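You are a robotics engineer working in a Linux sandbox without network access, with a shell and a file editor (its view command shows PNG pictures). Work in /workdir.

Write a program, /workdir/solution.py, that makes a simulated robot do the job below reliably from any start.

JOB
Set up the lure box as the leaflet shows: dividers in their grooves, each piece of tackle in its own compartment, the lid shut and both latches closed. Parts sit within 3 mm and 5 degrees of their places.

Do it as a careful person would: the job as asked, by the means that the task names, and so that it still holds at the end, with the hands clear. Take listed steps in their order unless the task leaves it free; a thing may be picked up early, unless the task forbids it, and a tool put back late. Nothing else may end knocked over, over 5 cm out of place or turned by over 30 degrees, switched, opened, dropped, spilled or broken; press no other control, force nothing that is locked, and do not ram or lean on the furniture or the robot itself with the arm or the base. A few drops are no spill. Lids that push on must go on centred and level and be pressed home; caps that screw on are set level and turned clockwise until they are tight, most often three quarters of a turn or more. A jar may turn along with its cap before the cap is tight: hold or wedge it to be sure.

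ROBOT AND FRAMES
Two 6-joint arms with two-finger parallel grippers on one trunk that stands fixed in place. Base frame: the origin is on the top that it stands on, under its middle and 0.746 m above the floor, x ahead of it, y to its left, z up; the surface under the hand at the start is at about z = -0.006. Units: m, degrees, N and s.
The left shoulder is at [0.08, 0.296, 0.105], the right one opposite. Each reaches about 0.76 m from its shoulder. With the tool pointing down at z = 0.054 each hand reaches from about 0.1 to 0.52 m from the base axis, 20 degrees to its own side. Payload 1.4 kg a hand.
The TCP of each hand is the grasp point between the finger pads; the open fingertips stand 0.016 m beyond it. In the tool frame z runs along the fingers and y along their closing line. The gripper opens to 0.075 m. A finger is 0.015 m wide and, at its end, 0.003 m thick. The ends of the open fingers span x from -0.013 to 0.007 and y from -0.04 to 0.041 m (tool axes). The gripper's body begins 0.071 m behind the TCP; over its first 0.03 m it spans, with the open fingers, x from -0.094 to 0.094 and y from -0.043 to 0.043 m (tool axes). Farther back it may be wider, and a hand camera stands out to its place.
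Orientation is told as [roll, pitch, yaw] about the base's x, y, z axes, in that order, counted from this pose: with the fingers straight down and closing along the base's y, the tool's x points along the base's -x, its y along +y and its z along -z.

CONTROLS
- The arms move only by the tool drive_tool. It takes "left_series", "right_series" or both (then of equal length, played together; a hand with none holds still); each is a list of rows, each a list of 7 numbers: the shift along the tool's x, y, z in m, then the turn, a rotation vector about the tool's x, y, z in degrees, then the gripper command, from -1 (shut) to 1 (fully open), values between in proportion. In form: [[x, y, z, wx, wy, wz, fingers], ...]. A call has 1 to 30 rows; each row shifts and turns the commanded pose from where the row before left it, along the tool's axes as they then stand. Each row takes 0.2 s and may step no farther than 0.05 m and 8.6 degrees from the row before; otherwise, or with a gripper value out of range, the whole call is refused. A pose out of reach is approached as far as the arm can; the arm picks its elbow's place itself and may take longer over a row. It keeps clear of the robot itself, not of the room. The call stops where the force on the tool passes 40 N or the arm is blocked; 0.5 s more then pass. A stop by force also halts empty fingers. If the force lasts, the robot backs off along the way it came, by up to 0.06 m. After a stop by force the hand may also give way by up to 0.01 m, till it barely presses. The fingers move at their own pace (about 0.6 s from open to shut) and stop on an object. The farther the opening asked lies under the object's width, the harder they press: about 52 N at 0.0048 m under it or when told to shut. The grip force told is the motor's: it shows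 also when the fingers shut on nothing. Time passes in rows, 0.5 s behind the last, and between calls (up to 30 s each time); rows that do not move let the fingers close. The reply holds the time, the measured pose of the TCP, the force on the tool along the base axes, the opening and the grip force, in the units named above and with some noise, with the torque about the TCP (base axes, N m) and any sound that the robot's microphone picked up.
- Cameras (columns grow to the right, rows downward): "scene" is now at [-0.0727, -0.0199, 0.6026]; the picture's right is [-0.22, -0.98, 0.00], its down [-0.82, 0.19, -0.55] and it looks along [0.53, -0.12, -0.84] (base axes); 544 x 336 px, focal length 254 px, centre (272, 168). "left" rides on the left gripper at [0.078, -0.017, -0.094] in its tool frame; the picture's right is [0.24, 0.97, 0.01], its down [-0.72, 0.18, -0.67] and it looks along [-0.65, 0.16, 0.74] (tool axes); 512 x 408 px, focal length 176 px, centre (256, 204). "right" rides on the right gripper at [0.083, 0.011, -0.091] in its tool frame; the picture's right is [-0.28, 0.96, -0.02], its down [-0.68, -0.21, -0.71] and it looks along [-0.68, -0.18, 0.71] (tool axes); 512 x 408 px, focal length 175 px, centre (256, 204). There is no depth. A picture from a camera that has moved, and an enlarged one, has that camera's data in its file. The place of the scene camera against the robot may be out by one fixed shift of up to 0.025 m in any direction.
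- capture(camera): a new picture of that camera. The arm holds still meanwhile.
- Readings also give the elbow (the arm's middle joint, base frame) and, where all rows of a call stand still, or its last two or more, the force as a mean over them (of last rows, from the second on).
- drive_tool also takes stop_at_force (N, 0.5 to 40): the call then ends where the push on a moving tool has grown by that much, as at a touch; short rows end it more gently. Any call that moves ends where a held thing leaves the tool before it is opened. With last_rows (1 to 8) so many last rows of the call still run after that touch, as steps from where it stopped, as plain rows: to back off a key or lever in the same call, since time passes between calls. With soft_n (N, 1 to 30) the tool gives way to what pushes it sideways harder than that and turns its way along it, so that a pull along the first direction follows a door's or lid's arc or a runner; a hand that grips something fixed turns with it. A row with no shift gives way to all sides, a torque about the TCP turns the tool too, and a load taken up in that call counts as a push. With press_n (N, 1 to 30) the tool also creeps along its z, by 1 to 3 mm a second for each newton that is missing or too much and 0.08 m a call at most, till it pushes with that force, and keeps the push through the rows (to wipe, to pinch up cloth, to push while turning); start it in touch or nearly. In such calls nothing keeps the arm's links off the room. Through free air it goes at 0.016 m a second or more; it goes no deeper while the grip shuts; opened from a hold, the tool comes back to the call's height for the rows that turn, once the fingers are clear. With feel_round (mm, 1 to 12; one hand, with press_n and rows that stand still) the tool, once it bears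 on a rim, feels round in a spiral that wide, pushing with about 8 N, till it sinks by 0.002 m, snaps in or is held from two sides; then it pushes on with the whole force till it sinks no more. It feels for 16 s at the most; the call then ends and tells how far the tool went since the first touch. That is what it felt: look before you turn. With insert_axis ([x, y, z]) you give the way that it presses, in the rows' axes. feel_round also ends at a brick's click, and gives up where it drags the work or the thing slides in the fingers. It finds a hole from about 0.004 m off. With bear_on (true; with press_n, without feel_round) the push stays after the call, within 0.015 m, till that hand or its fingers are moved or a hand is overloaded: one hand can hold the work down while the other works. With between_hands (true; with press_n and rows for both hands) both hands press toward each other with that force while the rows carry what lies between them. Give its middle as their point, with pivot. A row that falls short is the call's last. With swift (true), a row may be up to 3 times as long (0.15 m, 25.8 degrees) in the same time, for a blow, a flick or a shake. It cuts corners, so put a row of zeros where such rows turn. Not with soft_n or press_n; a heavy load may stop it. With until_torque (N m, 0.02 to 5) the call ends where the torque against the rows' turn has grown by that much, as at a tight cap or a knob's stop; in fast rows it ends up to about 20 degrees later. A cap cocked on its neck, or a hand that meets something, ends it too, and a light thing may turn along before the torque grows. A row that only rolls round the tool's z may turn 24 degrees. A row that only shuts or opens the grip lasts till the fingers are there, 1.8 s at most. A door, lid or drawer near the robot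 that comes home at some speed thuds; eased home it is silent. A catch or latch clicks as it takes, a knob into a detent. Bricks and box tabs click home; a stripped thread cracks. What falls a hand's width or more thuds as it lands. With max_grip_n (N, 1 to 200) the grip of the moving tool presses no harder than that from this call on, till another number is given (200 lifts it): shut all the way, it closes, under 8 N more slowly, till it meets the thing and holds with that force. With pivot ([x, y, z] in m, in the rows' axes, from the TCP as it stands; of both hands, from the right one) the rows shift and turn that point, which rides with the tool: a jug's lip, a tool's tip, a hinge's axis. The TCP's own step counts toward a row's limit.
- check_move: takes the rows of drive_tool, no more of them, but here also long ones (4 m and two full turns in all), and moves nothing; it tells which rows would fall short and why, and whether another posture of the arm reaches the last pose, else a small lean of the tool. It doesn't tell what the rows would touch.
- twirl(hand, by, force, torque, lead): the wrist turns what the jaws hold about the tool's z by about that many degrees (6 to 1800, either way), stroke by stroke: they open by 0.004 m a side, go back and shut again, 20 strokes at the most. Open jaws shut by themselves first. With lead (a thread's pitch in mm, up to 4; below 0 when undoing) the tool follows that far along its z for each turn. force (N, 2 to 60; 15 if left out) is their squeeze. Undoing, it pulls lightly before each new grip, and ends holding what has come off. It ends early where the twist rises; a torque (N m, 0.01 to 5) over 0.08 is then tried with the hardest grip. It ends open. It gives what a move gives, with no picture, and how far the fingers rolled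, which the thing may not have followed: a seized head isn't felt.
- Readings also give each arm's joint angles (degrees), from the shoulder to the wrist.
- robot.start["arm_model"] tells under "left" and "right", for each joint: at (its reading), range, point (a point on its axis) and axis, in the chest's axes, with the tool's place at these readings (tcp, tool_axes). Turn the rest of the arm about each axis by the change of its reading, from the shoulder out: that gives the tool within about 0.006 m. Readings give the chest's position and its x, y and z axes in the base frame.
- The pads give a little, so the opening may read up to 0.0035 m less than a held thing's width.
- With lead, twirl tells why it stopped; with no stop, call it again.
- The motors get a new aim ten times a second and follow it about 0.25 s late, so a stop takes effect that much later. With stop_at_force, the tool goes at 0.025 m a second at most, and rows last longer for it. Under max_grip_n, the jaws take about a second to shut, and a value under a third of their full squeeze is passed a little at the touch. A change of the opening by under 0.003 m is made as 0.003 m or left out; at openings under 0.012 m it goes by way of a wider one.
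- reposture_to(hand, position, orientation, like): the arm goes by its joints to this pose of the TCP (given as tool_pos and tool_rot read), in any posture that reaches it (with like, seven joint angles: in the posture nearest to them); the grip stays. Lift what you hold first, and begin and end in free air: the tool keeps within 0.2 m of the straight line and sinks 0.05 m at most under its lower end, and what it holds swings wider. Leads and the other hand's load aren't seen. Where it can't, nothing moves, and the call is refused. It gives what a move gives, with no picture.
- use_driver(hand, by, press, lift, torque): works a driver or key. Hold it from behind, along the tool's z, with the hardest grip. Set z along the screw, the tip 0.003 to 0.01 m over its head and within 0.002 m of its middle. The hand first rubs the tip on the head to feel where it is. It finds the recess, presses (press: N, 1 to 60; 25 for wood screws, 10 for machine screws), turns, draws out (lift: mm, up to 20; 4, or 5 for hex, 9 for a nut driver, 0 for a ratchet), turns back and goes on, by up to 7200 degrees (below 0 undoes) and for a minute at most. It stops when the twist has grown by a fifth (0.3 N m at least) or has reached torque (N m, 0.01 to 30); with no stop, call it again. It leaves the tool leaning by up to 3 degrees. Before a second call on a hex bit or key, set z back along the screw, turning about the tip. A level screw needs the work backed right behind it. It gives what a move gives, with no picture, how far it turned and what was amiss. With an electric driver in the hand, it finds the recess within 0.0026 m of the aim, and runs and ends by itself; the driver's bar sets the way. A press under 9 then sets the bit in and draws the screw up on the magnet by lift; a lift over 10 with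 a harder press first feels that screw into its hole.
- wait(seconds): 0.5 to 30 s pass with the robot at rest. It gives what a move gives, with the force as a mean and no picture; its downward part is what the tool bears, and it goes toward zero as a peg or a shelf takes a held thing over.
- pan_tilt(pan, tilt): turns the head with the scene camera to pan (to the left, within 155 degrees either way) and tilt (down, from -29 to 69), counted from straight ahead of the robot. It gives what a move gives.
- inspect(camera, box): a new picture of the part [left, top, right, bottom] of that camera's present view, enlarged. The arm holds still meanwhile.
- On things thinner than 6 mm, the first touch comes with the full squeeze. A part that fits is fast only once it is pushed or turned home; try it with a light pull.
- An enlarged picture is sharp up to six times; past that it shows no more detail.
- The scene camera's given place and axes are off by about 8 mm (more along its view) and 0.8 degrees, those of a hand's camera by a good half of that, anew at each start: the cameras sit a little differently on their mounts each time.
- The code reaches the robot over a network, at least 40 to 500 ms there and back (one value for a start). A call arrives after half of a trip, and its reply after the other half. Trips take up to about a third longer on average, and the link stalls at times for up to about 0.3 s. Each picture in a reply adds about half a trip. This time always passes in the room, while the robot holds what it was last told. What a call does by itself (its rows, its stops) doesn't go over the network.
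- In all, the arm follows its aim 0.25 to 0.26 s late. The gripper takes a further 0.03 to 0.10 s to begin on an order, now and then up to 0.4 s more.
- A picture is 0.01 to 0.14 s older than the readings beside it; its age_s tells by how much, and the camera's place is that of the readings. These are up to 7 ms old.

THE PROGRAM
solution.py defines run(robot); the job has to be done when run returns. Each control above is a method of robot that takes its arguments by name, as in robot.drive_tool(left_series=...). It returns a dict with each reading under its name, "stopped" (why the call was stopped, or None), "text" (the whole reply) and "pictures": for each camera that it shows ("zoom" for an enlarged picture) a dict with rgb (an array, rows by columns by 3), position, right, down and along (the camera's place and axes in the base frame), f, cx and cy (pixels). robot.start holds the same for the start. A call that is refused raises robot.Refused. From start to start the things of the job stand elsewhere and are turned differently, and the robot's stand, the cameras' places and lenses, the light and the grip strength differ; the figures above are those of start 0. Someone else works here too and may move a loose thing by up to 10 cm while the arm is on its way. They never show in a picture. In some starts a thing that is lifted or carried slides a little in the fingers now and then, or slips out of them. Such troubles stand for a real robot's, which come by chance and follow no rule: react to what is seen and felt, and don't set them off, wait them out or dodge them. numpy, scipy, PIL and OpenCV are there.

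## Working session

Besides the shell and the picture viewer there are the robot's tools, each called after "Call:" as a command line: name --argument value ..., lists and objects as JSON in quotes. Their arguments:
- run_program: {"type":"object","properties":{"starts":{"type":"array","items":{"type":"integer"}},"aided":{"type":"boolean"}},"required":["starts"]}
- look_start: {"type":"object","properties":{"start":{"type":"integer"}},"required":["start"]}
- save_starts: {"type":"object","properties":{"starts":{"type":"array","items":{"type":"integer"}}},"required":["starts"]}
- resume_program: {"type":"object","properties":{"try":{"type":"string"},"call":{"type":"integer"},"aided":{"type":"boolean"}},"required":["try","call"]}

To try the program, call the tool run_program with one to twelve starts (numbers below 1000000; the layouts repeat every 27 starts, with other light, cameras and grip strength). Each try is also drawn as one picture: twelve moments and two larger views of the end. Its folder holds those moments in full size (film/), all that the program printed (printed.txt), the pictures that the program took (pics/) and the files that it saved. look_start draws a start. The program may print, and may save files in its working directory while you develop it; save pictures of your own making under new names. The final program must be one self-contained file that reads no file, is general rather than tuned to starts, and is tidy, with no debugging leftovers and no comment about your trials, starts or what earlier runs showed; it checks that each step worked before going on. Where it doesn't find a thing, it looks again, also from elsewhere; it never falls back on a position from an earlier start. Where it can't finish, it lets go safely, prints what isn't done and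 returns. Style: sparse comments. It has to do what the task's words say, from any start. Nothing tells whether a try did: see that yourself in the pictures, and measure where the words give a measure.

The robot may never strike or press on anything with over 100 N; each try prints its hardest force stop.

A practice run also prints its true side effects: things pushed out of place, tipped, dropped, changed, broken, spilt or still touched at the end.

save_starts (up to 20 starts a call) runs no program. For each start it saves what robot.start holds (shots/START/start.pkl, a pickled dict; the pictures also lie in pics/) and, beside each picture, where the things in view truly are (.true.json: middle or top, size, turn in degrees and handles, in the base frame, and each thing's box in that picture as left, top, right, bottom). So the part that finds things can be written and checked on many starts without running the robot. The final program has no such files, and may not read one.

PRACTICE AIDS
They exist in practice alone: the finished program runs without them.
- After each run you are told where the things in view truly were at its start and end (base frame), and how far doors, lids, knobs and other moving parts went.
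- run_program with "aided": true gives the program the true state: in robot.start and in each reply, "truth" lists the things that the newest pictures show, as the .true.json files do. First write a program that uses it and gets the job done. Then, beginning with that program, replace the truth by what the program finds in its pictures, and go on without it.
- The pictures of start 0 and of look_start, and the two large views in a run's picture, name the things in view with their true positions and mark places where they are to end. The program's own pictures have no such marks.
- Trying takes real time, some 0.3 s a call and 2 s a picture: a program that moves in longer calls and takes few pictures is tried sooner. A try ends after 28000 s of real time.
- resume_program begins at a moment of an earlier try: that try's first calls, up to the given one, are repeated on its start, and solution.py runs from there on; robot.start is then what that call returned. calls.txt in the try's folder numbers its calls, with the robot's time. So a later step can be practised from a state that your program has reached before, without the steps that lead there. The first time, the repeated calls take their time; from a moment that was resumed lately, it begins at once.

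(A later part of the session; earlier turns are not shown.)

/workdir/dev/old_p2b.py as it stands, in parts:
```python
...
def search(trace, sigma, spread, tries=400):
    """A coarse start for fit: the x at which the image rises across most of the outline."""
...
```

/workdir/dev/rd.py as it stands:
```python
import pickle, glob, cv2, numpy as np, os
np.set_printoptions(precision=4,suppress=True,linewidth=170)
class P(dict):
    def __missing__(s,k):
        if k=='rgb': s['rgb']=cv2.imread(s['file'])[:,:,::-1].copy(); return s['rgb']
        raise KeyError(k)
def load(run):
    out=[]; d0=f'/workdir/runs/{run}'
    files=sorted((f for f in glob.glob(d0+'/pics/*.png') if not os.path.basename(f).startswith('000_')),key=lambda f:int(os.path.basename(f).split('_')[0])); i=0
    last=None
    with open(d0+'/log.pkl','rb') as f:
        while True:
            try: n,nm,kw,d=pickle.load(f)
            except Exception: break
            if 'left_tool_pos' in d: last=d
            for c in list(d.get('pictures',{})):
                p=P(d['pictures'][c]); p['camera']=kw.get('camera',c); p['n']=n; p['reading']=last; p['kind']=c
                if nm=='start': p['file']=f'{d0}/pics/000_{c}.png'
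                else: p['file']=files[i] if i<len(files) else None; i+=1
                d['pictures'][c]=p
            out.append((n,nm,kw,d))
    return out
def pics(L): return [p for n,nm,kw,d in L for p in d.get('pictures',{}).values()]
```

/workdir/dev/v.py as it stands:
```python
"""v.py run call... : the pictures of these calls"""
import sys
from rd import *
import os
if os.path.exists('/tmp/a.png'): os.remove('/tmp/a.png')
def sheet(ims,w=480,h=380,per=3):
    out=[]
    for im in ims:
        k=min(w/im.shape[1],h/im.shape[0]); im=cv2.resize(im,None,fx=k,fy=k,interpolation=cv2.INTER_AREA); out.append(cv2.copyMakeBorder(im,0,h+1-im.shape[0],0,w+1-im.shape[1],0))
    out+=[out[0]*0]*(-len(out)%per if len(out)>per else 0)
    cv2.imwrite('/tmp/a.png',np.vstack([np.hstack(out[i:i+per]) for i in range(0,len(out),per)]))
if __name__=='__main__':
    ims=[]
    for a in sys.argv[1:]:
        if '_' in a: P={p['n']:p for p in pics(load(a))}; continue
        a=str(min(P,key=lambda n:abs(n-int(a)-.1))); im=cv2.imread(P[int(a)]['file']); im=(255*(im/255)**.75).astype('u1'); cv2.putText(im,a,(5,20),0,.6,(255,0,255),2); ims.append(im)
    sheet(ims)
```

Call:
run_program --starts '[500,501,502,503,504,505,506,507,508,510]'

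```text
start 500: the program ran to its end; ended at 3488 s after 2603 calls; force stops 0; side effects: none; picture: runs/066_start500/film.png
truly, at the start (base frame, m): lure box middle [0.365, -0.132, 0.019], turned -49.0 degrees; divider middle [0.353, -0.404, 0.022], turned -50.0 degrees; divider middle [0.366, -0.436, 0.022], turned -50.0 degrees; divider middle [0.397, -0.455, 0.022], turned -50.0 degrees; divider middle [0.419, -0.481, 0.022], turned -50.0 degrees; divider middle [0.44, -0.506, 0.022], turned -50.0 degrees; divider middle [0.463, -0.533, 0.022], turned -50.0 degrees; round bobber middle [0.561, -0.323, 0.014], turned 123.0 degrees; split shot tub middle [0.227, 0.006, 0.011], turned 20.0 degrees; round bobber middle [0.519, -0.439, 0.014], turned 95.0 degrees; swivel tub middle [0.649, -0.326, 0.011], turned 152.0 degrees; leader spool middle [0.228, -0.378, 0.006], turned 114.0 degrees; small crankbait middle [0.094, -0.071, 0.006], turned -152.0 degrees; small crankbait middle [0.231, 0.112, 0.006], turned -171.0 degrees; small crankbait middle [0.156, -0.218, 0.006], turned 2.0 degrees; lure box lid middle [0.476, -0.036, 0.108], turned to 130.0 degrees (shut 0.0, open 130.0)
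truly, at the end (base frame, m): lure box middle [0.364, -0.132, 0.019], turned -49.0 degrees; divider middle [0.37, -0.07, 0.02], turned -49.0 degrees; divider middle [0.335, -0.158, 0.02], turned -49.0 degrees; divider middle [0.364, -0.191, 0.02], turned -49.0 degrees; divider middle [0.306, -0.124, 0.02], turned 131.0 degrees; divider middle [0.278, -0.091, 0.02], turned 131.0 degrees; divider middle [0.427, -0.136, 0.02], turned -49.0 degrees; round bobber middle [0.262, -0.074, 0.018], turned 74.0 degrees; split shot tub middle [0.292, -0.108, 0.015], turned -29.0 degrees; round bobber middle [0.321, -0.141, 0.018], turned 45.0 degrees; swivel tub middle [0.455, -0.259, 0.012], turned 14.0 degrees; leader spool middle [0.228, -0.378, 0.006], turned 114.0 degrees; small crankbait middle [0.094, -0.071, 0.006], turned -152.0 degrees; small crankbait middle [0.231, 0.112, 0.006], turned -171.0 degrees; small crankbait middle [0.156, -0.218, 0.006], turned 2.0 degrees; lure box lid middle [0.476, -0.036, 0.108], turned to 130.0 degrees (shut 0.0, open 130.0)
truly, parts that move: lure box lid turns from 0 (shut) to 130 (open) degrees: 130 at the start, 130 to 130 on the way, 130 at the end; right lure box latch turns from 0 (shut) to 70 (open) degrees: 70 at the start, 70 to 70 on the way, 70 at the end; left lure box latch turns from 0 (shut) to 70 (open) degrees: 70 at the start, 70 to 70 on the way, 70 at the end
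Could not stow the swivel tub: the swivel tub is not to be seen.
Not done: stow the swivel tub; stow the leader spool; stow the orange crankbait; stow the blue crankbait; stow the white crankbait; check the filled box; shut the lid; close the left latch; close the right latch.
END 2829 359 354

start 501: the program ran to its end; ended at 1585 s after 972 calls; force stops 0; side effects: none; picture: runs/066_start501/film.png
truly, at the start (base frame, m): lure box middle [0.332, -0.118, 0.018], turned -38.0 degrees; divider middle [0.422, -0.283, 0.021], turned -31.0 degrees; divider middle [0.451, -0.3, 0.021], turned -31.0 degrees; divider middle [0.48, -0.318, 0.021], turned -31.0 degrees; divider middle [0.509, -0.336, 0.021], turned -31.0 degrees; divider middle [0.538, -0.353, 0.021], turned -31.0 degrees; divider middle [0.567, -0.371, 0.021], turned -31.0 degrees; round bobber middle [0.223, -0.231, 0.013], turned -156.0 degrees; split shot tub middle [0.127, 0.075, 0.01], turned -57.0 degrees; round bobber middle [0.147, -0.239, 0.013], turned -139.0 degrees; swivel tub middle [0.537, -0.235, 0.01], turned -10.0 degrees; leader spool middle [0.427, -0.527, 0.005], turned 37.0 degrees; small crankbait middle [0.361, 0.073, 0.005], turned 115.0 degrees; small crankbait middle [0.175, 0.166, 0.005], turned -122.0 degrees; small crankbait middle [0.091, -0.15, 0.005], turned -87.0 degrees; right lure box latch middle [0.329, -0.245, 0.024], turned to 70.0 degrees (shut 0.0, open 70.0)
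truly, at the end (base frame, m): lure box middle [0.333, -0.111, 0.018], turned -38.0 degrees; divider middle [0.274, -0.114, 0.019], turned -38.0 degrees; divider middle [0.24, -0.086, 0.019], turned -38.0 degrees; divider middle [0.309, -0.141, 0.019], turned -38.0 degrees; divider middle [0.326, -0.048, 0.019], turned -38.0 degrees; divider middle [0.344, -0.168, 0.019], turned 142.0 degrees; divider middle [0.396, -0.102, 0.019], turned -38.0 degrees; round bobber middle [0.221, -0.073, 0.017], turned -16.0 degrees; split shot tub middle [0.256, -0.1, 0.014], turned 175.0 degrees; round bobber middle [0.291, -0.127, 0.017], turned -57.0 degrees; swivel tub middle [0.326, -0.153, 0.014], turned -47.0 degrees; leader spool middle [0.379, -0.195, 0.009], turned 43.0 degrees; small crankbait middle [0.291, -0.022, 0.009], turned -39.0 degrees; small crankbait middle [0.36, -0.075, 0.009], turned -39.0 degrees; small crankbait middle [0.43, -0.132, 0.009], turned -38.0 degrees
truly, parts that move: right lure box latch turns from 0 (shut) to 70 (open) degrees: 70 at the start, -0 to 70 on the way, -0 at the end; lure box lid turns from 0 (shut) to 130 (open) degrees: 130 at the start, 93.8 to 130 on the way, 93.8 at the end; left lure box latch turns from 0 (shut) to 70 (open) degrees: 70 at the start, -0 to 70 on the way, -0 at the end
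END 1611 321 354

start 502: the program ran to its end; ended at 1262 s after 709 calls; force stops 0; side effects: none; picture: runs/066_start502/film.png
truly, at the start (base frame, m): lure box middle [0.314, -0.123, 0.014], turned -63.0 degrees; divider middle [0.227, -0.36, 0.017], turned -88.0 degrees; divider middle [0.242, -0.393, 0.017], turned -88.0 degrees; divider middle [0.244, -0.427, 0.017], turned -88.0 degrees; divider middle [0.245, -0.461, 0.017], turned -88.0 degrees; divider middle [0.262, -0.494, 0.017], turned -89.0 degrees; divider middle [0.247, -0.529, 0.017], turned -88.0 degrees; round bobber middle [0.044, -0.085, 0.008], turned -6.0 degrees; split shot tub middle [0.389, -0.494, 0.005], turned -177.0 degrees; round bobber middle [0.189, -0.185, 0.008], turned -149.0 degrees; swivel tub middle [0.436, -0.277, 0.005], turned 96.0 degrees; leader spool middle [0.52, -0.49, 0.0], turned -42.0 degrees; small crankbait middle [0.165, 0.09, 0.0], turned -20.0 degrees; small crankbait middle [0.275, 0.15, 0.0], turned 28.0 degrees; small crankbait middle [0.063, 0.14, 0.0], turned -164.0 degrees; divider block middle [0.244, -0.443, 0.0], turned -88.0 degrees
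truly, at the end (base frame, m): lure box middle [0.313, -0.122, 0.014], turned -62.0 degrees; divider middle [0.374, -0.141, 0.015], turned -62.0 degrees; divider middle [0.259, -0.101, 0.015], turned -62.0 degrees; divider middle [0.299, -0.179, 0.015], turned -62.0 degrees; divider middle [0.279, -0.14, 0.015], turned -62.0 degrees; divider middle [0.238, -0.062, 0.015], turned -62.0 degrees; divider middle [0.333, -0.063, 0.015], turned -62.0 degrees; round bobber middle [0.227, -0.043, 0.012], turned -9.0 degrees; split shot tub middle [0.249, -0.082, 0.009], turned -59.0 degrees; round bobber middle [0.269, -0.121, 0.012], turned -31.0 degrees; swivel tub middle [0.289, -0.16, 0.009], turned 34.0 degrees; leader spool middle [0.321, -0.219, 0.004], turned -12.0 degrees; small crankbait middle [0.311, -0.026, 0.004], turned -63.0 degrees; small crankbait middle [0.351, -0.103, 0.004], turned -62.0 degrees; small crankbait middle [0.393, -0.18, 0.004], turned -62.0 degrees; pine post middle [-0.119, -0.832, 0.008], turned -141.0 degrees
truly, parts that move: right lure box latch turns from 0 (shut) to 70 (open) degrees: 70 at the start, -0 to 70 on the way, -0 at the end; left lure box latch turns from 0 (shut) to 70 (open) degrees: 70 at the start, -0 to 70 on the way, -0 at the end; lure box lid turns from 0 (shut) to 130 (open) degrees: 130 at the start, -0 to 130 on the way, -0 at the end
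END 1215 147 352

start 503: the program ran to its end; ended at 1337 s after 708 calls; force stops 0; side effects: none; picture: runs/066_start503/film.png
truly, at the start (base frame, m): lure box middle [0.326, -0.075, 0.022], turned -80.0 degrees; divider middle [0.294, -0.276, 0.025], turned -104.0 degrees; divider middle [0.286, -0.309, 0.025], turned -104.0 degrees; divider middle [0.278, -0.342, 0.025], turned -104.0 degrees; divider middle [0.27, -0.375, 0.025], turned -104.0 degrees; divider middle [0.262, -0.408, 0.025], turned -104.0 degrees; divider middle [0.253, -0.441, 0.025], turned -104.0 degrees; round bobber middle [0.149, -0.153, 0.016], turned -111.0 degrees; split shot tub middle [0.425, -0.26, 0.013], turned -154.0 degrees; round bobber middle [0.364, -0.327, 0.016], turned -123.0 degrees; swivel tub middle [0.184, 0.229, 0.013], turned 167.0 degrees; leader spool middle [0.384, -0.436, 0.008], turned -96.0 degrees; small crankbait middle [0.367, 0.153, 0.008], turned -80.0 degrees; small crankbait middle [0.283, 0.227, 0.008], turned -163.0 degrees; small crankbait middle [0.139, 0.103, 0.008], turned 41.0 degrees; divider block middle [0.274, -0.358, 0.008], turned -104.0 degrees
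truly, at the end (base frame, m): lure box middle [0.327, -0.073, 0.022], turned -80.0 degrees; divider middle [0.289, -0.079, 0.023], turned -80.0 degrees; divider middle [0.364, -0.022, 0.023], turned -80.0 degrees; divider middle [0.379, -0.108, 0.023], turned -80.0 degrees; divider middle [0.274, 0.008, 0.023], turned -80.0 degrees; divider middle [0.297, -0.123, 0.023], turned -80.0 degrees; divider middle [0.282, -0.036, 0.023], turned -80.0 degrees; round bobber middle [0.272, 0.03, 0.02], turned -10.0 degrees; split shot tub middle [0.279, -0.014, 0.017], turned -54.0 degrees; round bobber middle [0.286, -0.058, 0.02], turned 36.0 degrees; swivel tub middle [0.294, -0.103, 0.017], turned 72.0 degrees; leader spool middle [0.306, -0.166, 0.012], turned -87.0 degrees; small crankbait middle [0.356, 0.02, 0.012], turned -80.0 degrees; small crankbait middle [0.37, -0.067, 0.012], turned -81.0 degrees; small crankbait middle [0.385, -0.153, 0.012], turned -80.0 degrees; pine post middle [-0.266, -0.573, 0.016], turned -153.0 degrees
truly, parts that move: right lure box latch turns from 0 (shut) to 70 (open) degrees: 70 at the start, -0 to 70 on the way, -0 at the end; left lure box latch turns from 0 (shut) to 70 (open) degrees: 70 at the start, -0 to 70 on the way, -0 at the end; lure box lid turns from 0 (shut) to 130 (open) degrees: 130 at the start, -0 to 130 on the way, -0 at the end
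END 1255 143 263

start 504: the program ran to its end; ended at 1113 s after 635 calls; force stops 0; side effects: none; picture: runs/066_start504/film.png
truly, at the start (base frame, m): lure box middle [0.322, -0.122, 0.017], turned -31.0 degrees; divider middle [0.44, -0.276, 0.02], turned -32.0 degrees; divider middle [0.469, -0.294, 0.02], turned -32.0 degrees; divider middle [0.498, -0.312, 0.02], turned -32.0 degrees; divider middle [0.527, -0.33, 0.02], turned -32.0 degrees; divider middle [0.556, -0.348, 0.02], turned -32.0 degrees; divider middle [0.588, -0.357, 0.02], turned -32.0 degrees; round bobber middle [0.577, -0.271, 0.011], turned -55.0 degrees; split shot tub middle [0.153, -0.18, 0.008], turned -27.0 degrees; round bobber middle [0.507, -0.202, 0.011], turned -48.0 degrees; swivel tub middle [0.561, -0.191, 0.008], turned 6.0 degrees; leader spool middle [0.461, -0.468, 0.003], turned -102.0 degrees; small crankbait middle [0.158, 0.064, 0.003], turned 6.0 degrees; small crankbait middle [0.06, -0.109, 0.003], turned -95.0 degrees; small crankbait middle [0.198, 0.121, 0.003], turned -41.0 degrees; right lure box latch middle [0.334, -0.249, 0.022], turned to 70.0 degrees (shut 0.0, open 70.0)
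truly, at the end (base frame, m): lure box middle [0.322, -0.12, 0.017], turned -31.0 degrees; divider middle [0.264, -0.131, 0.018], turned -31.0 degrees; divider middle [0.226, -0.108, 0.018], turned -31.0 degrees; divider middle [0.302, -0.154, 0.018], turned -31.0 degrees; divider middle [0.308, -0.059, 0.018], turned -31.0 degrees; divider middle [0.34, -0.176, 0.018], turned 149.0 degrees; divider middle [0.383, -0.104, 0.018], turned -31.0 degrees; round bobber middle [0.208, -0.097, 0.015], turned -86.0 degrees; split shot tub middle [0.246, -0.119, 0.012], turned -58.0 degrees; round bobber middle [0.284, -0.142, 0.015], turned -78.0 degrees; swivel tub middle [0.322, -0.165, 0.012], turned -24.0 degrees; leader spool middle [0.378, -0.199, 0.007], turned -103.0 degrees; small crankbait middle [0.269, -0.037, 0.007], turned -31.0 degrees; small crankbait middle [0.344, -0.083, 0.007], turned -31.0 degrees; small crankbait middle [0.421, -0.129, 0.007], turned -31.0 degrees
truly, parts that move: right lure box latch turns from 0 (shut) to 70 (open) degrees: 70 at the start, -0 to 70 on the way, -0 at the end; lure box lid turns from 0 (shut) to 130 (open) degrees: 130 at the start, 58 to 130 on the way, 58 at the end; left lure box latch turns from 0 (shut) to 70 (open) degrees: 70 at the start, -0 to 70 on the way, -0 at the end
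END 1107 136 353

start 505: the program ran to its end; ended at 1005 s after 626 calls; force stops 0; side effects: none; picture: runs/066_start505/film.png
truly, at the start (base frame, m): lure box middle [0.402, -0.096, 0.016], turned -41.0 degrees; divider middle [0.352, -0.399, 0.019], turned -14.0 degrees; divider middle [0.385, -0.407, 0.019], turned -14.0 degrees; divider middle [0.418, -0.416, 0.019], turned -14.0 degrees; divider middle [0.451, -0.425, 0.019], turned -14.0 degrees; divider middle [0.484, -0.433, 0.019], turned -14.0 degrees; divider middle [0.517, -0.441, 0.019], turned -14.0 degrees; round bobber middle [0.241, -0.28, 0.011], turned 146.0 degrees; split shot tub middle [0.583, -0.297, 0.008], turned 122.0 degrees; round bobber middle [0.246, -0.217, 0.011], turned 85.0 degrees; swivel tub middle [0.106, -0.151, 0.008], turned 3.0 degrees; leader spool middle [0.575, -0.367, 0.003], turned 2.0 degrees; small crankbait middle [0.129, 0.009, 0.003], turned -36.0 degrees; small crankbait middle [0.23, -0.156, 0.003], turned 16.0 degrees; small crankbait middle [0.221, 0.0, 0.003], turned -74.0 degrees; right lure box latch middle [0.392, -0.223, 0.022], turned to 70.0 degrees (shut 0.0, open 70.0)
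truly, at the end (base frame, m): lure box middle [0.402, -0.095, 0.016], turned -40.0 degrees; divider middle [0.411, -0.153, 0.017], turned 140.0 degrees; divider middle [0.31, -0.068, 0.017], turned -40.0 degrees; divider middle [0.344, -0.096, 0.017], turned -40.0 degrees; divider middle [0.377, -0.125, 0.017], turned 140.0 degrees; divider middle [0.397, -0.033, 0.017], turned 140.0 degrees; divider middle [0.465, -0.089, 0.017], turned 140.0 degrees; round bobber middle [0.292, -0.054, 0.015], turned -118.0 degrees; split shot tub middle [0.326, -0.084, 0.012], turned -99.0 degrees; round bobber middle [0.361, -0.111, 0.015], turned 49.0 degrees; swivel tub middle [0.393, -0.139, 0.012], turned -67.0 degrees; leader spool middle [0.446, -0.182, 0.007], turned 52.0 degrees; small crankbait middle [0.361, -0.006, 0.007], turned -41.0 degrees; small crankbait middle [0.432, -0.062, 0.007], turned -41.0 degrees; small crankbait middle [0.498, -0.118, 0.007], turned -41.0 degrees
truly, parts that move: right lure box latch turns from 0 (shut) to 70 (open) degrees: 70 at the start, -0 to 70 on the way, -0 at the end; lure box lid turns from 0 (shut) to 130 (open) degrees: 130 at the start, -0 to 130 on the way, -0 at the end; left lure box latch turns from 0 (shut) to 70 (open) degrees: 70 at the start, -0 to 70 on the way, -0 at the end
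END 1071 141 354

start 506: the program ran to its end; ended at 698 s after 510 calls; force stops 0; side effects: none; picture: runs/066_start506/film.png
truly, at the start (base frame, m): lure box middle [0.412, -0.153, 0.021], turned -32.0 degrees; divider middle [0.38, -0.331, 0.024], turned -40.0 degrees; divider middle [0.407, -0.353, 0.024], turned -40.0 degrees; divider middle [0.433, -0.375, 0.024], turned -40.0 degrees; divider middle [0.459, -0.397, 0.024], turned -40.0 degrees; divider middle [0.484, -0.418, 0.024], turned -40.0 degrees; divider middle [0.511, -0.441, 0.024], turned -40.0 degrees; round bobber middle [0.242, 0.104, 0.016], turned 142.0 degrees; split shot tub middle [0.51, -0.565, 0.013], turned 133.0 degrees; round bobber middle [0.263, -0.265, 0.016], turned -63.0 degrees; swivel tub middle [0.648, -0.281, 0.013], turned 120.0 degrees; leader spool middle [0.716, -0.367, 0.008], turned 110.0 degrees; small crankbait middle [0.33, 0.075, 0.008], turned -116.0 degrees; small crankbait middle [0.199, -0.124, 0.008], turned 6.0 degrees; small crankbait middle [0.218, -0.339, 0.008], turned -140.0 degrees; lure box lid middle [0.489, -0.028, 0.11], turned to 130.0 degrees (shut 0.0, open 130.0)
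truly, at the end (base frame, m): lure box middle [0.412, -0.153, 0.021], turned -32.0 degrees; divider middle [0.317, -0.14, 0.022], turned -32.0 degrees; divider middle [0.355, -0.162, 0.022], turned -32.0 degrees; divider middle [0.392, -0.186, 0.022], turned -32.0 degrees; divider middle [0.43, -0.208, 0.022], turned -32.0 degrees; divider middle [0.398, -0.091, 0.022], turned -32.0 degrees; divider middle [0.473, -0.137, 0.022], turned -32.0 degrees; round bobber middle [0.298, -0.128, 0.02], turned 110.0 degrees; split shot tub middle [0.336, -0.151, 0.017], turned 101.0 degrees; round bobber middle [0.373, -0.174, 0.02], turned -95.0 degrees; swivel tub middle [0.411, -0.197, 0.017], turned 58.0 degrees; leader spool middle [0.737, -0.366, 0.008], turned 105.0 degrees; small crankbait middle [0.33, 0.075, 0.008], turned -116.0 degrees; small crankbait middle [0.199, -0.124, 0.008], turned 6.0 degrees; small crankbait middle [0.218, -0.339, 0.008], turned -140.0 degrees; lure box lid middle [0.489, -0.028, 0.11], turned to 130.0 degrees (shut 0.0, open 130.0)
truly, parts that move: lure box lid turns from 0 (shut) to 130 (open) degrees: 130 at the start, 130 to 130 on the way, 130 at the end; right lure box latch turns from 0 (shut) to 70 (open) degrees: 70 at the start, 70 to 70 on the way, 70 at the end; left lure box latch turns from 0 (shut) to 70 (open) degrees: 70 at the start, 70 to 70 on the way, 70 at the end
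Could not stow the leader spool: the leader spool is out of reach.
Not done: stow the leader spool; stow the orange crankbait; stow the blue crankbait; stow the white crankbait; check the filled box; shut the lid; close the left latch; close the right latch.
END 835 170 347

start 507: the program ran to its end; ended at 1074 s after 695 calls; force stops 0; side effects: none; picture: runs/066_start507/film.png
truly, at the start (base frame, m): lure box middle [0.294, -0.147, 0.013], turned -54.0 degrees; divider middle [0.252, -0.384, 0.016], turned -54.0 degrees; divider middle [0.272, -0.411, 0.016], turned -54.0 degrees; divider middle [0.292, -0.439, 0.016], turned -54.0 degrees; divider middle [0.312, -0.467, 0.016], turned -54.0 degrees; divider middle [0.331, -0.494, 0.016], turned -54.0 degrees; divider middle [0.351, -0.522, 0.016], turned -54.0 degrees; round bobber middle [0.441, -0.255, 0.007], turned 104.0 degrees; split shot tub middle [0.478, -0.527, 0.004], turned -98.0 degrees; round bobber middle [0.202, -0.338, 0.007], turned -139.0 degrees; swivel tub middle [0.468, -0.41, 0.004], turned 105.0 degrees; leader spool middle [0.146, -0.208, -0.001], turned 175.0 degrees; small crankbait middle [0.336, 0.04, -0.001], turned -35.0 degrees; small crankbait middle [0.146, 0.035, -0.001], turned -51.0 degrees; small crankbait middle [0.064, 0.126, -0.001], turned -43.0 degrees; divider block middle [0.301, -0.452, -0.001], turned -54.0 degrees
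truly, at the end (base frame, m): lure box middle [0.292, -0.148, 0.013], turned -53.0 degrees; divider middle [0.261, -0.171, 0.014], turned -53.0 degrees; divider middle [0.354, -0.157, 0.014], turned -53.0 degrees; divider middle [0.235, -0.135, 0.014], turned 127.0 degrees; divider middle [0.209, -0.1, 0.014], turned 127.0 degrees; divider middle [0.302, -0.085, 0.014], turned 127.0 degrees; divider middle [0.287, -0.206, 0.014], turned 127.0 degrees; round bobber middle [0.195, -0.082, 0.011], turned -68.0 degrees; split shot tub middle [0.221, -0.118, 0.008], turned -151.0 degrees; round bobber middle [0.248, -0.153, 0.011], turned 123.0 degrees; swivel tub middle [0.274, -0.188, 0.008], turned 52.0 degrees; leader spool middle [0.315, -0.242, 0.003], turned -162.0 degrees; small crankbait middle [0.275, -0.052, 0.003], turned -52.0 degrees; small crankbait middle [0.327, -0.123, 0.003], turned -55.0 degrees; small crankbait middle [0.38, -0.193, 0.003], turned -53.0 degrees
truly, parts that move: right lure box latch turns from 0 (shut) to 70 (open) degrees: 70 at the start, -0 to 70 on the way, -0 at the end; left lure box latch turns from 0 (shut) to 70 (open) degrees: 70 at the start, -0 to 70 on the way, -0 at the end; lure box lid turns from 0 (shut) to 130 (open) degrees: 130 at the start, -0 to 130 on the way, -0 at the end
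END 1118 142 355

start 508: the program ran to its end; ended at 1388 s after 834 calls; force stops 0; side effects: none; picture: runs/066_start508/film.png
truly, at the start (base frame, m): lure box middle [0.263, -0.281, 0.017], turned -178.0 degrees; divider middle [0.151, -0.514, 0.02], turned -95.0 degrees; divider middle [0.148, -0.548, 0.02], turned -95.0 degrees; divider middle [0.146, -0.582, 0.02], turned -95.0 degrees; divider middle [0.143, -0.616, 0.02], turned -95.0 degrees; divider middle [0.14, -0.65, 0.02], turned -95.0 degrees; divider middle [0.137, -0.684, 0.02], turned -95.0 degrees; round bobber middle [0.419, -0.395, 0.011], turned 93.0 degrees; split shot tub middle [0.459, -0.322, 0.008], turned -150.0 degrees; round bobber middle [0.359, -0.674, 0.011], turned -2.0 degrees; swivel tub middle [0.4, -0.456, 0.008], turned -127.0 degrees; leader spool middle [0.415, 0.024, 0.003], turned -170.0 degrees; small crankbait middle [0.308, -0.007, 0.003], turned -41.0 degrees; small crankbait middle [0.436, -0.133, 0.003], turned 79.0 degrees; small crankbait middle [0.225, -0.094, 0.003], turned -36.0 degrees; lead weight middle [0.369, 0.275, 0.006], turned -41.0 degrees
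truly, at the end (base frame, m): lure box middle [0.264, -0.284, 0.017], turned -180.0 degrees; divider middle [0.22, -0.329, 0.018], turned -180.0 degrees; divider middle [0.308, -0.328, 0.018], turned 0.0 degrees; divider middle [0.308, -0.245, 0.018], turned -179.0 degrees; divider middle [0.22, -0.245, 0.018], turned -180.0 degrees; divider middle [0.264, -0.245, 0.018], turned 0.0 degrees; divider middle [0.352, -0.244, 0.018], turned 1.0 degrees; round bobber middle [0.375, -0.244, 0.015], turned 123.0 degrees; split shot tub middle [0.329, -0.244, 0.012], turned -149.0 degrees; round bobber middle [0.286, -0.244, 0.015], turned -2.0 degrees; swivel tub middle [0.241, -0.246, 0.012], turned -141.0 degrees; leader spool middle [0.175, -0.244, 0.007], turned 129.0 degrees; small crankbait middle [0.35, -0.326, 0.007], turned 180.0 degrees; small crankbait middle [0.263, -0.326, 0.007], turned 180.0 degrees; small crankbait middle [0.175, -0.327, 0.007], turned 180.0 degrees; brass rattle middle [0.323, 0.32, 0.006], turned -66.0 degrees
truly, parts that move: left lure box latch turns from 0 (shut) to 70 (open) degrees: 70 at the start, -0 to 70 on the way, 0 at the end; lure box lid turns from 0 (shut) to 130 (open) degrees: 130 at the start, 97 to 130 on the way, 97 at the end; right lure box latch turns from 0 (shut) to 70 (open) degrees: 70 at the start, -0 to 70 on the way, -0 at the end
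END 1410 229 353

start 510: the program ran to its end; ended at 1068 s after 665 calls; force stops 0; side effects: none; picture: runs/066_start510/film.png
truly, at the start (base frame, m): lure box middle [0.26, -0.105, 0.018], turned -34.0 degrees; divider middle [0.186, -0.335, 0.021], turned -36.0 degrees; divider middle [0.214, -0.354, 0.021], turned -36.0 degrees; divider middle [0.232, -0.384, 0.021], turned -35.0 degrees; divider middle [0.269, -0.394, 0.021], turned -36.0 degrees; divider middle [0.29, -0.421, 0.021], turned -37.0 degrees; divider middle [0.324, -0.434, 0.021], turned -36.0 degrees; round bobber middle [0.5, -0.366, 0.012], turned 22.0 degrees; split shot tub middle [0.029, -0.131, 0.009], turned 86.0 degrees; round bobber middle [0.464, -0.137, 0.012], turned 154.0 degrees; swivel tub middle [0.398, -0.327, 0.009], turned 63.0 degrees; leader spool middle [0.504, -0.25, 0.004], turned -100.0 degrees; small crankbait middle [0.191, 0.209, 0.004], turned 114.0 degrees; small crankbait middle [0.166, 0.109, 0.004], turned 63.0 degrees; small crankbait middle [0.155, -0.216, 0.004], turned -26.0 degrees; right lure box latch middle [0.265, -0.232, 0.023], turned to 70.0 degrees (shut 0.0, open 70.0)
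truly, at the end (base frame, m): lure box middle [0.26, -0.103, 0.018], turned -20.0 degrees; divider middle [0.317, -0.076, 0.019], turned -20.0 degrees; divider middle [0.164, -0.109, 0.019], turned 160.0 degrees; divider middle [0.234, -0.046, 0.019], turned 160.0 degrees; divider middle [0.246, -0.139, 0.019], turned 160.0 degrees; divider middle [0.205, -0.124, 0.019], turned -20.0 degrees; divider middle [0.288, -0.154, 0.019], turned 160.0 degrees; round bobber middle [0.141, -0.102, 0.016], turned -180.0 degrees; split shot tub middle [0.185, -0.119, 0.013], turned -84.0 degrees; round bobber middle [0.226, -0.133, 0.016], turned 104.0 degrees; swivel tub middle [0.268, -0.148, 0.013], turned 43.0 degrees; leader spool middle [0.331, -0.17, 0.008], turned -136.0 degrees; small crankbait middle [0.191, -0.032, 0.008], turned -20.0 degrees; small crankbait middle [0.274, -0.063, 0.008], turned -21.0 degrees; small crankbait middle [0.358, -0.093, 0.008], turned -21.0 degrees; pine post middle [-0.067, -0.89, 0.012], turned -128.0 degrees
truly, parts that move: right lure box latch turns from 0 (shut) to 70 (open) degrees: 70 at the start, -0 to 70 on the way, -0 at the end; lure box lid turns from 0 (shut) to 130 (open) degrees: 130 at the start, 95.8 to 130 on the way, 95.8 at the end; left lure box latch turns from 0 (shut) to 70 (open) degrees: 70 at the start, -0 to 70 on the way, -0 at the end
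END 1254 265 348
```

```bash
cd /workdir; f(){ grep -v " go \| box \| cal \|rough\| down \|hover\|near \| rack \|found.*bobber\|found.*bait\|keeled\|^chest\|^head" runs/066_start$1/out.txt | awk "/== stow the $2/{p=1} p" | awk '{$2="";print}' | sed 's/ \+/ /g; s/split shot //; s/swivel //' | cut -c1-130 | uniq | head -$3; }; f 500 swivel 44; echo; f 506 leader 24; grep "found leader" runs/066_start506/out.txt | head -3
```

```text
298 == stow the tub
298 plan tub 12.920 13.550 -inf
306 stopover 15.580 [ 0.5 -0.34 -0.001]
310 sight 0.654
310 take tub 12.920 right (-36, 0, 0, 0) 12.920 moved [ 1.3 -2.6 0.2 0. 0. 0. ]
313 sight 0.526
313 take tub 12.920 right (-36, 0, 0, 0) 12.920 moved [-0.6 2.2 1.3 0. 0. 0. ]
317 gripped None 0.001 30.200 [-2.3, -1.1, 1.2]
321 held 0.498 [-4.1 0.2 0.5 -0. -0. -0. ]
324 plan tub 14.000 13.550 16.260
327 sight 0.532
327 take tub 13.550 right (-15, 0, 0, 0) 13.550 moved [ 6.3 -1.9 -0.2 0. 0. 0. ]
330 sight 0.521
330 take tub 13.550 right (-15, 0, 0, 0) 13.550 moved [ 0.1 0.1 -0.1 0. 0. 0. ]
333 gripped None 0.001 30.600 [-3.0, -0.3, 2.4]
335 HEARD thud
335 STOPPED stopped in row 11 (right hand): the held thing left the tool; the commanded pose is now the measured one
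335 LOST tub 0.000 allow a turn about the tool's z of: [70.0, -160.0]
heard: 
stopped row 11 (right hand): the held thing left the tool; the commanded pose is now the measured one
335 TROUBLE the tub slipped from the fingers
344 toppled 0.116 [ 0.346 -0.184 0.019] -149.852 0.000 0.000
345 toppled 0.093 [ 0.346 -0.184 0.019] -147.490 0.000 0.000
345 seat tub -0.007 [-5. -0.3 -0.1 0. 0. -0. ]
542 found leader spool [ 0.227 -0.378 -0.001] 0.000 0.935 0.635
621 TROUBLE the tub is not to be seen
627 toppled 0.148 [ 0.343 -0.17 0.019] -48.627 0.000 0.000
628 toppled 0.122 [ 0.345 -0.17 0.019] -54.072 0.000 0.000
628 seat tub 0.020 [ 5.9 -0.5 -0. 0. 0. -0. ]
794 found leader spool [ 0.227 -0.379 -0.001] 0.000 0.931 0.641
873 TROUBLE the tub is not to be seen
879 toppled 0.087 [ 0.345 -0.185 0.019] -145.867 0.000 0.000
880 toppled 0.095 [ 0.345 -0.185 0.019] -147.140 0.000 0.000
880 seat tub -0.007 [-4.4 -0.8 -0. 0. 0. 0. ]
1039 found leader spool [ 0.227 -0.379 -0.001] 0.000 0.940 0.629
1115 TROUBLE the tub is not to be seen
1121 toppled 0.149 [ 0.342 -0.171 0.019] -49.357 0.000 0.000
1122 toppled 0.133 [ 0.347 -0.178 0.019] 120.025 0.000 0.000
1122 seat tub -0.009 [-3. 0. -0. 0. 0. -0.]
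1281 found leader spool [ 0.227 -0.38 -0.001] 0.000 0.932 0.630
1357 TROUBLE the tub is not to be seen
1363 toppled 0.073 [ 0.344 -0.185 0.019] -142.258 0.000 0.000
1364 toppled 0.131 [ 0.348 -0.177 0.019] 119.496 0.000 0.000
1364 seat tub 0.004 [-4.8 -1.7 -0. 0. 0. 0. ]

369 == stow the leader spool
369 plan leader spool 1.878 9.026 -inf
377 stopover 3.390 [ 0.38 -0.52 -0.001]
381 sight 0.486
381 take leader spool 1.878 right (-43.5, 0, 0, 0) 3.038 moved [-1.7 -4. 4.1 0. 0. 0. ]
384 sight 0.397
384 take leader spool 1.878 right (-43.5, 0, 0, 0) 7.989 moved [-2. 3.8 1. 0. 0. 0. ]
389 gripped None 0.002 0.000 [11.1, -0.5, 0.4]
391 TROUBLE the fingers did not get hold of the leader spool
391 plan leader spool 6.489 9.026 -inf
399 found leader spool [ 0.737 -0.369 -0.001] 0.000 0.990 0.661
399 refresh leader spool True 0.961 0.025
399 plan leader spool -inf 9.026 -inf
405 NO SLIDE box
411 NO SLIDE rack
411 TROUBLE the leader spool is out of reach
411 plan leader spool -inf 9.026 -inf
417 NO SLIDE box
423 NO SLIDE rack
423 TROUBLE the leader spool is out of reach
423 plan leader spool -inf 9.026 -inf
429 NO SLIDE box
435 NO SLIDE rack
435 TROUBLE the leader spool is out of reach
47 60 found leader spool [ 0.717 -0.371 -0.001] 0.000 0.988 0.623
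399 585 found leader spool [ 0.737 -0.369 -0.001] 0.000 0.990 0.661
```

```bash
cd /workdir && python3 dev/v.py 066_start500 340 349 357 066_start506 381 384 396; python3 - <<'EOF'
import sys; sys.path.insert(0,'/workdir/dev')
from rd import *
import numpy as np
L=load('066_start506')
for k in range(384,392):
    e=L[k]; r=e[3]; print(k,e[1],np.round(r.get('right_tool_pos',0),4),r.get('right_tool_rot'),r.get('right_gripper_width'),r.get('right_joint angles'),r.get('right_wrist_force'))
EOF
```

```text
384 inspect 0 None None None None
385 drive_tool [ 0.6987 -0.3629  0.0149] [-2.1, -41.2, 2.8] 0.0695 [-6.2, 68.5, 0.0, 30.1, 40.4, 86.1, -6.8] [-13.5, 0.2, -1.1]
386 drive_tool [ 0.7002 -0.3606  0.0178] [-1.9, -41.5, 2.9] 0.0695 [-6.0, 68.7, 0.0, 29.1, 40.7, 86.1, -6.6] [-14.6, 1.4, -1.4]
387 drive_tool [ 0.6987 -0.3641  0.013 ] [-1.7, -41.2, 2.5] 0.0695 [-6.3, 68.7, 0.0, 30.0, 40.3, 85.9, -6.6] [4.2, -0.2, 5.1]
388 drive_tool [ 0.6982 -0.3642  0.0157] [-1.5, -41.2, 2.4] 0.0695 [-6.4, 68.5, 0.0, 29.8, 40.7, 85.7, -6.6] [1.3, -0.7, -3.6]
389 drive_tool [ 0.6974 -0.3657  0.0277] [-1.5, -41.5, 2.2] 0.0 [-6.5, 67.7, 0.0, 28.8, 42.1, 85.7, -6.5] [11.1, -0.5, 0.4]
390 drive_tool [ 0.6973 -0.3642  0.0273] [-1.5, -41.5, 2.4] 0.0699 [-6.4, 67.8, 0.0, 28.8, 42.1, 85.7, -6.6] [0.4, -0.5, -0.1]
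391 drive_tool [ 0.6774 -0.366   0.0649] [-1.8, -41.9, 2.6] 0.0699 [-6.8, 57.5, 0.0, 40.3, 40.5, 85.5, -7.0] [10.6, -1.2, 1.0]
```

View /tmp/a.png

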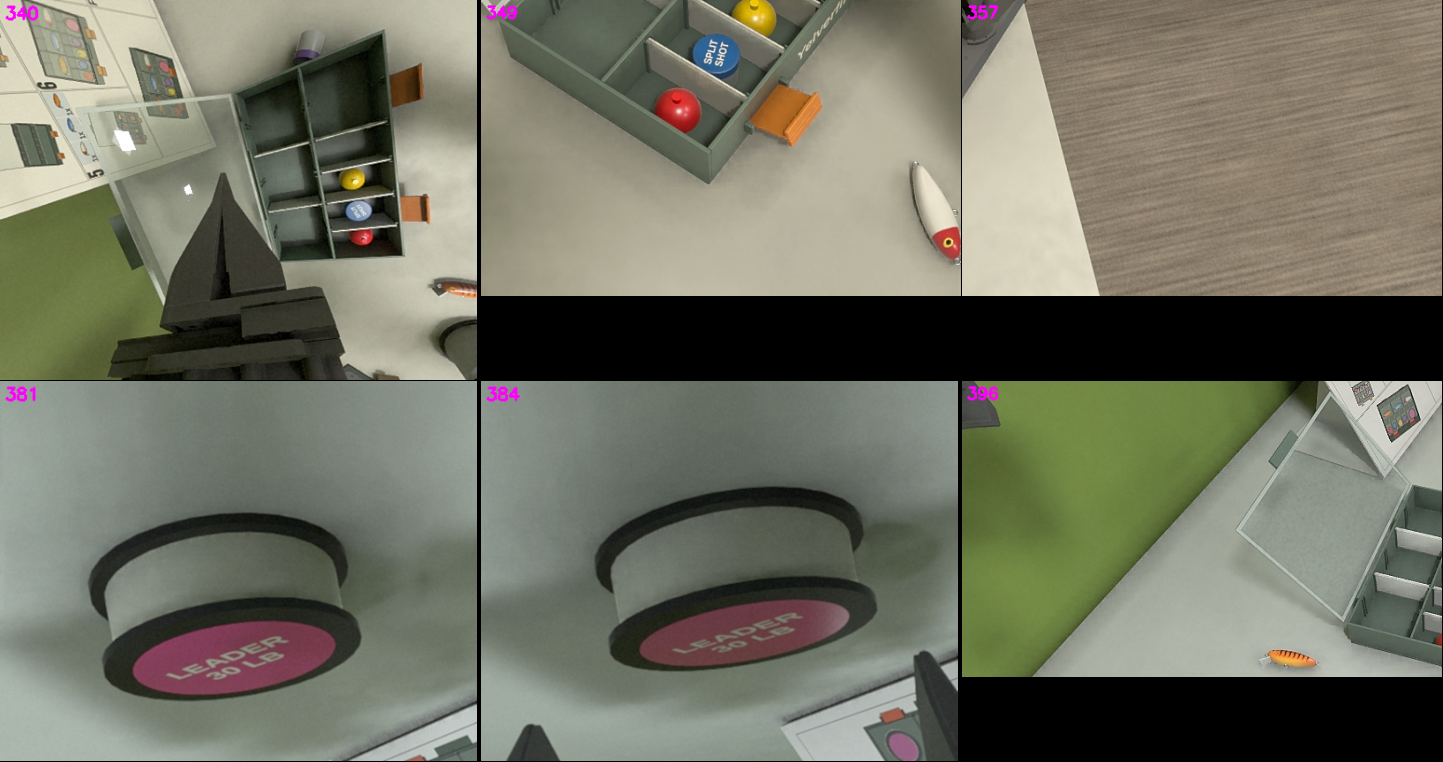

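```bash
cd /workdir && cat > dev/t2.py <<'EOF'
import sys,glob,re,os
from rd import *
import numpy as np
for d in sorted(glob.glob('/workdir/runs/*/out.txt')):
    run=d.split('/')[-2]; lines=open(d).read().split('\n'); last=None; L=None; prev=None
    if run[:3] in('063','064','065'): continue
    for l in lines:
        if ' take ' in l: prev,last=last,l
        if ' gripped ' in l and last and re.search(r'\((-4[2-9]|-5)',last) and 'divider' not in last and 'box' not in last and 'rack' not in last:
            n=int(l.split()[0]); s=''
            try:
                L=L or load(run); side='right' if ' right ' in last else 'left'
                a,b=[np.array(L[k][3][side+'_tool_pos'])*1000 for k in(n-1,n)]; s='%s d%s q3 %.0f'%(a.round(),(b-a).round(),L[n][3][side+'_joint angles'][3])
            except Exception as e: s=''
            m=re.search(r'take (.*?) [-\d.]+ \w+ \(([-\d.]+).*moved \[(.*?)\]',last)
            print(run,n,m[1][-9:],m[2],m[3].split()[:3],l.split()[5],s)
EOF
python3 dev/t2.py | tr -d "'" | sed 's/ \+/ /g' | tail -60; sed -n '/def settle/,/def press/p;/def set_fingers/,/def has/p' dev/p4_rig.py
```

```text
039_start216 561 crankbait -42 [5.8, -2.3, 0.2] 18.100 [167. 68. 21.] d[0. 0. 0.] q3 100
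039_start221 360 ed bobber -45 [1.9, -0.5, -0.] 28.600 [ 706. -154. 10.] d[0. 0. 0.] q3 37
040_start266 293 ed bobber -42 [-8., -3.4, 0.] 29.100 [ 694. -148. 26.] d[0. 0. 0.] q3 41
040_start266 403 ow bobber -45 [-0.1, -2.7, -0.3] 27.400 [664. 6. 27.] d[0. 0. 0.] q3 29
040_start302 344 ed bobber -43.5 [0.4, -1.4, 2.6] 28.800 [ 706. -157. 12.] d[0. 0. 0.] q3 29
040_start302 430 ed bobber -42 [-0.2, -0.2, -0.1] 31.600 [222. 11. 27.] d[0. 0. 0.] q3 95
041_start304 601 crankbait -43.5 [-3.1, -0.9, 0.] 18.600 [338. 179. 12.] d[0. 0. 0.] q3 152
041_start417 347 ow bobber -42 [-0.2, -1.8, -0.2] 29.100 [ 710. -183. 32.] d[0. 0. 0.] q3 40
042_start302 352 ed bobber -45 [-1.1, 4.1, 0.] 27.800 [ 702. -154. 8.] d[0. 0. 0.] q3 41
042_start420 503 crankbait -42 [0.3, -1.9, -0.] 17.400 [352. 80. 30.] d[0. 0. 0.] q3 125
042_start422 461 der spool -45 [1.6, 2.6, -1.8] 53.200 [ 704. -360. 9.] d[0. 0. 0.] q3 39
042_start425 356 wivel tub -42 [-2.2, 2.5, -0.1] 30.700 [ 643. -281. 15.] d[0. 0. 0.] q3 60
042_start425 419 der spool -43.5 [-2.2, 4.1, 1.4] 54.400 [ 700. -366. 8.] d[0. 0. 0.] q3 29
043_start420 64 ed bobber -42 [0.2, -0.2, -0.1] 29.400 [ 227. -235. 24.] d[0. 0. 0.] q3 152
043_start420 107 ed bobber -42 [0.7, -0.3, 0.4] 29.400 [ 267. -316. 30.] d[0. 0. 0.] q3 116
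043_start423 67 ed bobber -42 [-0.3, 1.8, -0.] 29.800 [ 570. -262. 19.] d[0. 0. 0.] q3 60
043_start423 208 ow bobber -42 [-0.1, 0., -0.] 29.900 [ 504. -208. 15.] d[0. 0. 0.] q3 107
043_start424 66 ed bobber -42 [-0.2, -0.2, 0.] 29.700 [ 236. -286. 13.] d[0. 0. 0.] q3 152
043_start424 247 ow bobber -43.5 [0.1, -0.2, 0.3] 29.400 [ 295. -275. 26.] d[0. 0. 0.] q3 123
043_start426 147 ow bobber -42 [-0.2, -0.7, 0.] 29.800 [ 189. -356. 15.] d[0. 0. 0.] q3 154
044_start420 110 ed bobber -42 [0.1, 0.3, 0.2] 29.700 [ 287. -307. 20.] d[0. 0. 0.] q3 151
044_start423 65 ed bobber -42 [-0.1, 1.3, 0.] 29.900 [ 572. -263. 19.] d[0. 0. 0.] q3 61
045_start423 68 ed bobber -42 [0.1, 1.6, 0.] 29.900 [ 572. -262. 18.] d[0. 0. 0.] q3 61
045_start423 115 ed bobber -42 [0.2, 1.2, -1.2] 29.600 [ 378. -373. 18.] d[0. 0. 0.] q3 134
045_start423 177 ow bobber -42 [0.4, 0.4, 0.1] 29.900 [ 503. -208. 13.] d[0. 0. 0.] q3 107
045_start423 215 ow bobber -42 [-0.2, 0.4, -0.4] 29.200 [ 361. -313. 22.] d[0. 0. 0.] q3 113
045_start425 166 ow bobber -42 [-0.2, -0., 0.1] 29.400 [ 261. -268. 8.] d[0. 0. 0.] q3 158
045_start426 157 ow bobber -42 [-0.8, -0.7, -0.] 29.800 [ 189. -358. 15.] d[0. 0. 0.] q3 153
046_start432 319 ow bobber -42 [-1.2, 1.6, -0.] 29.900 [ 703. -247. 27.] d[0. 0. 0.] q3 36
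046_start432 485 crankbait -42 [-0.1, 1.3, 0.] 18.100 [162. 71. 18.] d[0. 0. 0.] q3 102
049_start437 329 ed bobber -45 [-1.1, 3.8, -0.1] 28.300 [ 702. -149. 9.] d[-0. 0. 0.] q3 39
049_start444 330 ow bobber -42 [-0., 3.3, -0.9] 29.300 [ 712. -181. 24.] d[0. 0. 0.] q3 37
056_start437 382 ed bobber -45 [-2.3, 4.5, 1.1] 27.800 [ 701. -153. 11.] d[0. 0. 0.] q3 39
056_start446 475 wivel tub -42 [-0.8, -0.3, 0.9] 30.400 [624. 84. 38.] d[0. 0. 0.] q3 62
056_start449 500 der spool -45 [1.5, 3.1, 0.1] 53.000 [ 704. -362. 13.] d[0. 0. 0.] q3 38
056_start452 429 der spool -43.5 [-1., 2.9, 1.6] 53.300 [ 696. -363. 12.] d[0. 0. 0.] q3 29
057_start433 508 shot tub -42 [0.3, 0.4, 0.1] 30.400 [54. 74. 33.] d[0. 0. 0.] q3 150
057_start447 524 crankbait -42 [1.6, -1., -0.1] 17.700 [352. 80. 28.] d[0. 0. 0.] q3 125
057_start459 353 ow bobber -42 [-0.3, 1.4, -0.1] 0.000 [ 700. -248. 38.] d[ 0. 0. -0.] q3 36
057_start459 382 ow bobber -42 [-1.1, 3.1, -1.3] 29.300 [ 713. -246. 23.] d[ 0. -0. 0.] q3 42
057_start459 563 crankbait -42 [-0.6, 0.9, -0.1] 18.300 [160. 71. 22.] d[0. 0. 0.] q3 98
058_start467 545 crankbait -45 [1.2, -0.8, 0.] 18.200 [207. 39. 20.] d[0. 0. 0.] q3 159
058_start468 335 ed bobber -43.5 [-0.5, 0.4, -0.1] 28.300 [433. -8. 29.] d[0. 0. 0.] q3 74
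059_start464 356 ed bobber -45 [0.1, 3.7, -0.8] 28.500 [ 702. -149. 16.] d[0. 0. 0.] q3 38
059_start471 362 ow bobber -42 [0., 3.7, 0.7] 29.100 [ 709. -181. 30.] d[0. 0. 0.] q3 40
059_start476 518 der spool -45 [1., 3., 0.1] 50.600 [ 701. -360. 7.] d[0. 0. 0.] q3 39
059_start479 342 wivel tub -42 [-1.3, 3., -0.1] 30.700 [ 645. -281. 20.] d[0. 0. 0.] q3 58
059_start479 401 der spool -43.5 [-2., 3.9, 1.6] 54.000 [ 698. -363. 12.] d[0. 0. 0.] q3 30
060_start486 326 ow bobber -42 [-1.8, 2.4, -0.1] 29.300 [ 701. -244. 22.] d[0. 0. 0.] q3 32
061_start491 352 ed bobber -45 [-1., 4.1, -0.] 28.600 [ 702. -149. 11.] d[0. 0. 0.] q3 38
061_start493 255 ed bobber -42 [0.4, 1.1, 0.5] 29.500 [ 424. -232. 24.] d[0. 0. 0.] q3 85
061_start494 555 crankbait -42 [-0.2, -0., 0.] 15.900 [200. 38. 22.] d[0. 0. 0.] q3 154
061_start495 371 ed bobber -42 [1.1, 2.4, -0.6] 44.600 
061_start495 402 ed bobber -45 [-0.8, 0.3, -0.3] 25.800 [421. -6. 23.] d[0. 0. 0.] q3 81
061_start496 456 crankbait -45 [0.9, -0.4, -0.1] 18.600 [ 18. -97. 28.] d[0. 0. 0.] q3 158
062_start498 380 ow bobber -42 [-0.3, 3.5, -1.1] 29.200 [ 711. -182. 28.] d[0. 0. 0.] q3 39
066_start501 519 crankbait -42 [0.2, -2.3, -0.] 18.300 [352. 75. 26.] d[0. 0. 0.] q3 125
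066_start501 583 crankbait -42 [-0.4, 0.1, 0.] 17.500 [348. 75. 25.] d[0. 0. 0.] q3 104
066_start506 331 wivel tub -42 [-1.4, 3., -0.1] 30.700 [ 646. -280. 20.] d[0. 0. 0.] q3 58
066_start506 389 der spool -43.5 [-2., 3.8, 1.] 0.000 [ 698. -364. 16.] d[-1. -2. 12.] q3 29
    def settle(self, T, within=0.0007, tries=5):
        """Works off what the friction has left of a move. Returns the distance that remains."""
        for attempt in range(tries + 1):
            miss = gap(self.T, T)
            if attempt == tries or max(norm(miss[:3]), norm(miss[3:]) / 15) < within * (1 + attempt / tries):
                return norm(miss[:3])
            weight = np.array([1, 1, 1, 0.08, 0.08, 0.08])
            J = jacobian(self.side, self.q) * weight[:, None]
            moving = np.ones(6, bool)
            for least in (0.05, 0.1, None):
                turn = np.linalg.solve((J * moving).T @ (J * moving) + np.eye(6) * 0.0004 ** 2, (J * moving).T @ (weight * miss))
                if least:
                    moving &= np.abs(turn) > least
            sense = np.where(moving, np.sign(turn), self.sense)
            usual = self.aim_for(self.q + turn, sense)
            aim = np.where(sense == self.sense, np.clip(self.aim + turn, usual - 0.7, usual + 0.7), usual - 0.15 * sense)
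            self.sense = sense
            if self.send([aim]):
                return norm(gap(self.T, T)[:3])

    def give(self, q, point, force):
        """By how much the joints yield when a point of the tool pushes with this force."""
        return deg(jacobian(self.side, q)).T @ np.r_[force, np.cross(fk(self.side, q)[:3, :3] @ point, force)] / self.STIFFNESS

    def press(self, T, point, force):
    def set_fingers(self, opening, force=None):
        self.opening = float(np.clip(opening, 0, OPEN))
        self.send([], rest=1, **({} if force is None else {'max_grip_n': force}))
        for _ in range(3):
            before = self.width
            if abs(before - self.opening) < 0.001:
                break
            self.send([], rest=2)
            if abs(self.width - before) < 0.0005:
                break

    def has(self, thing):
```

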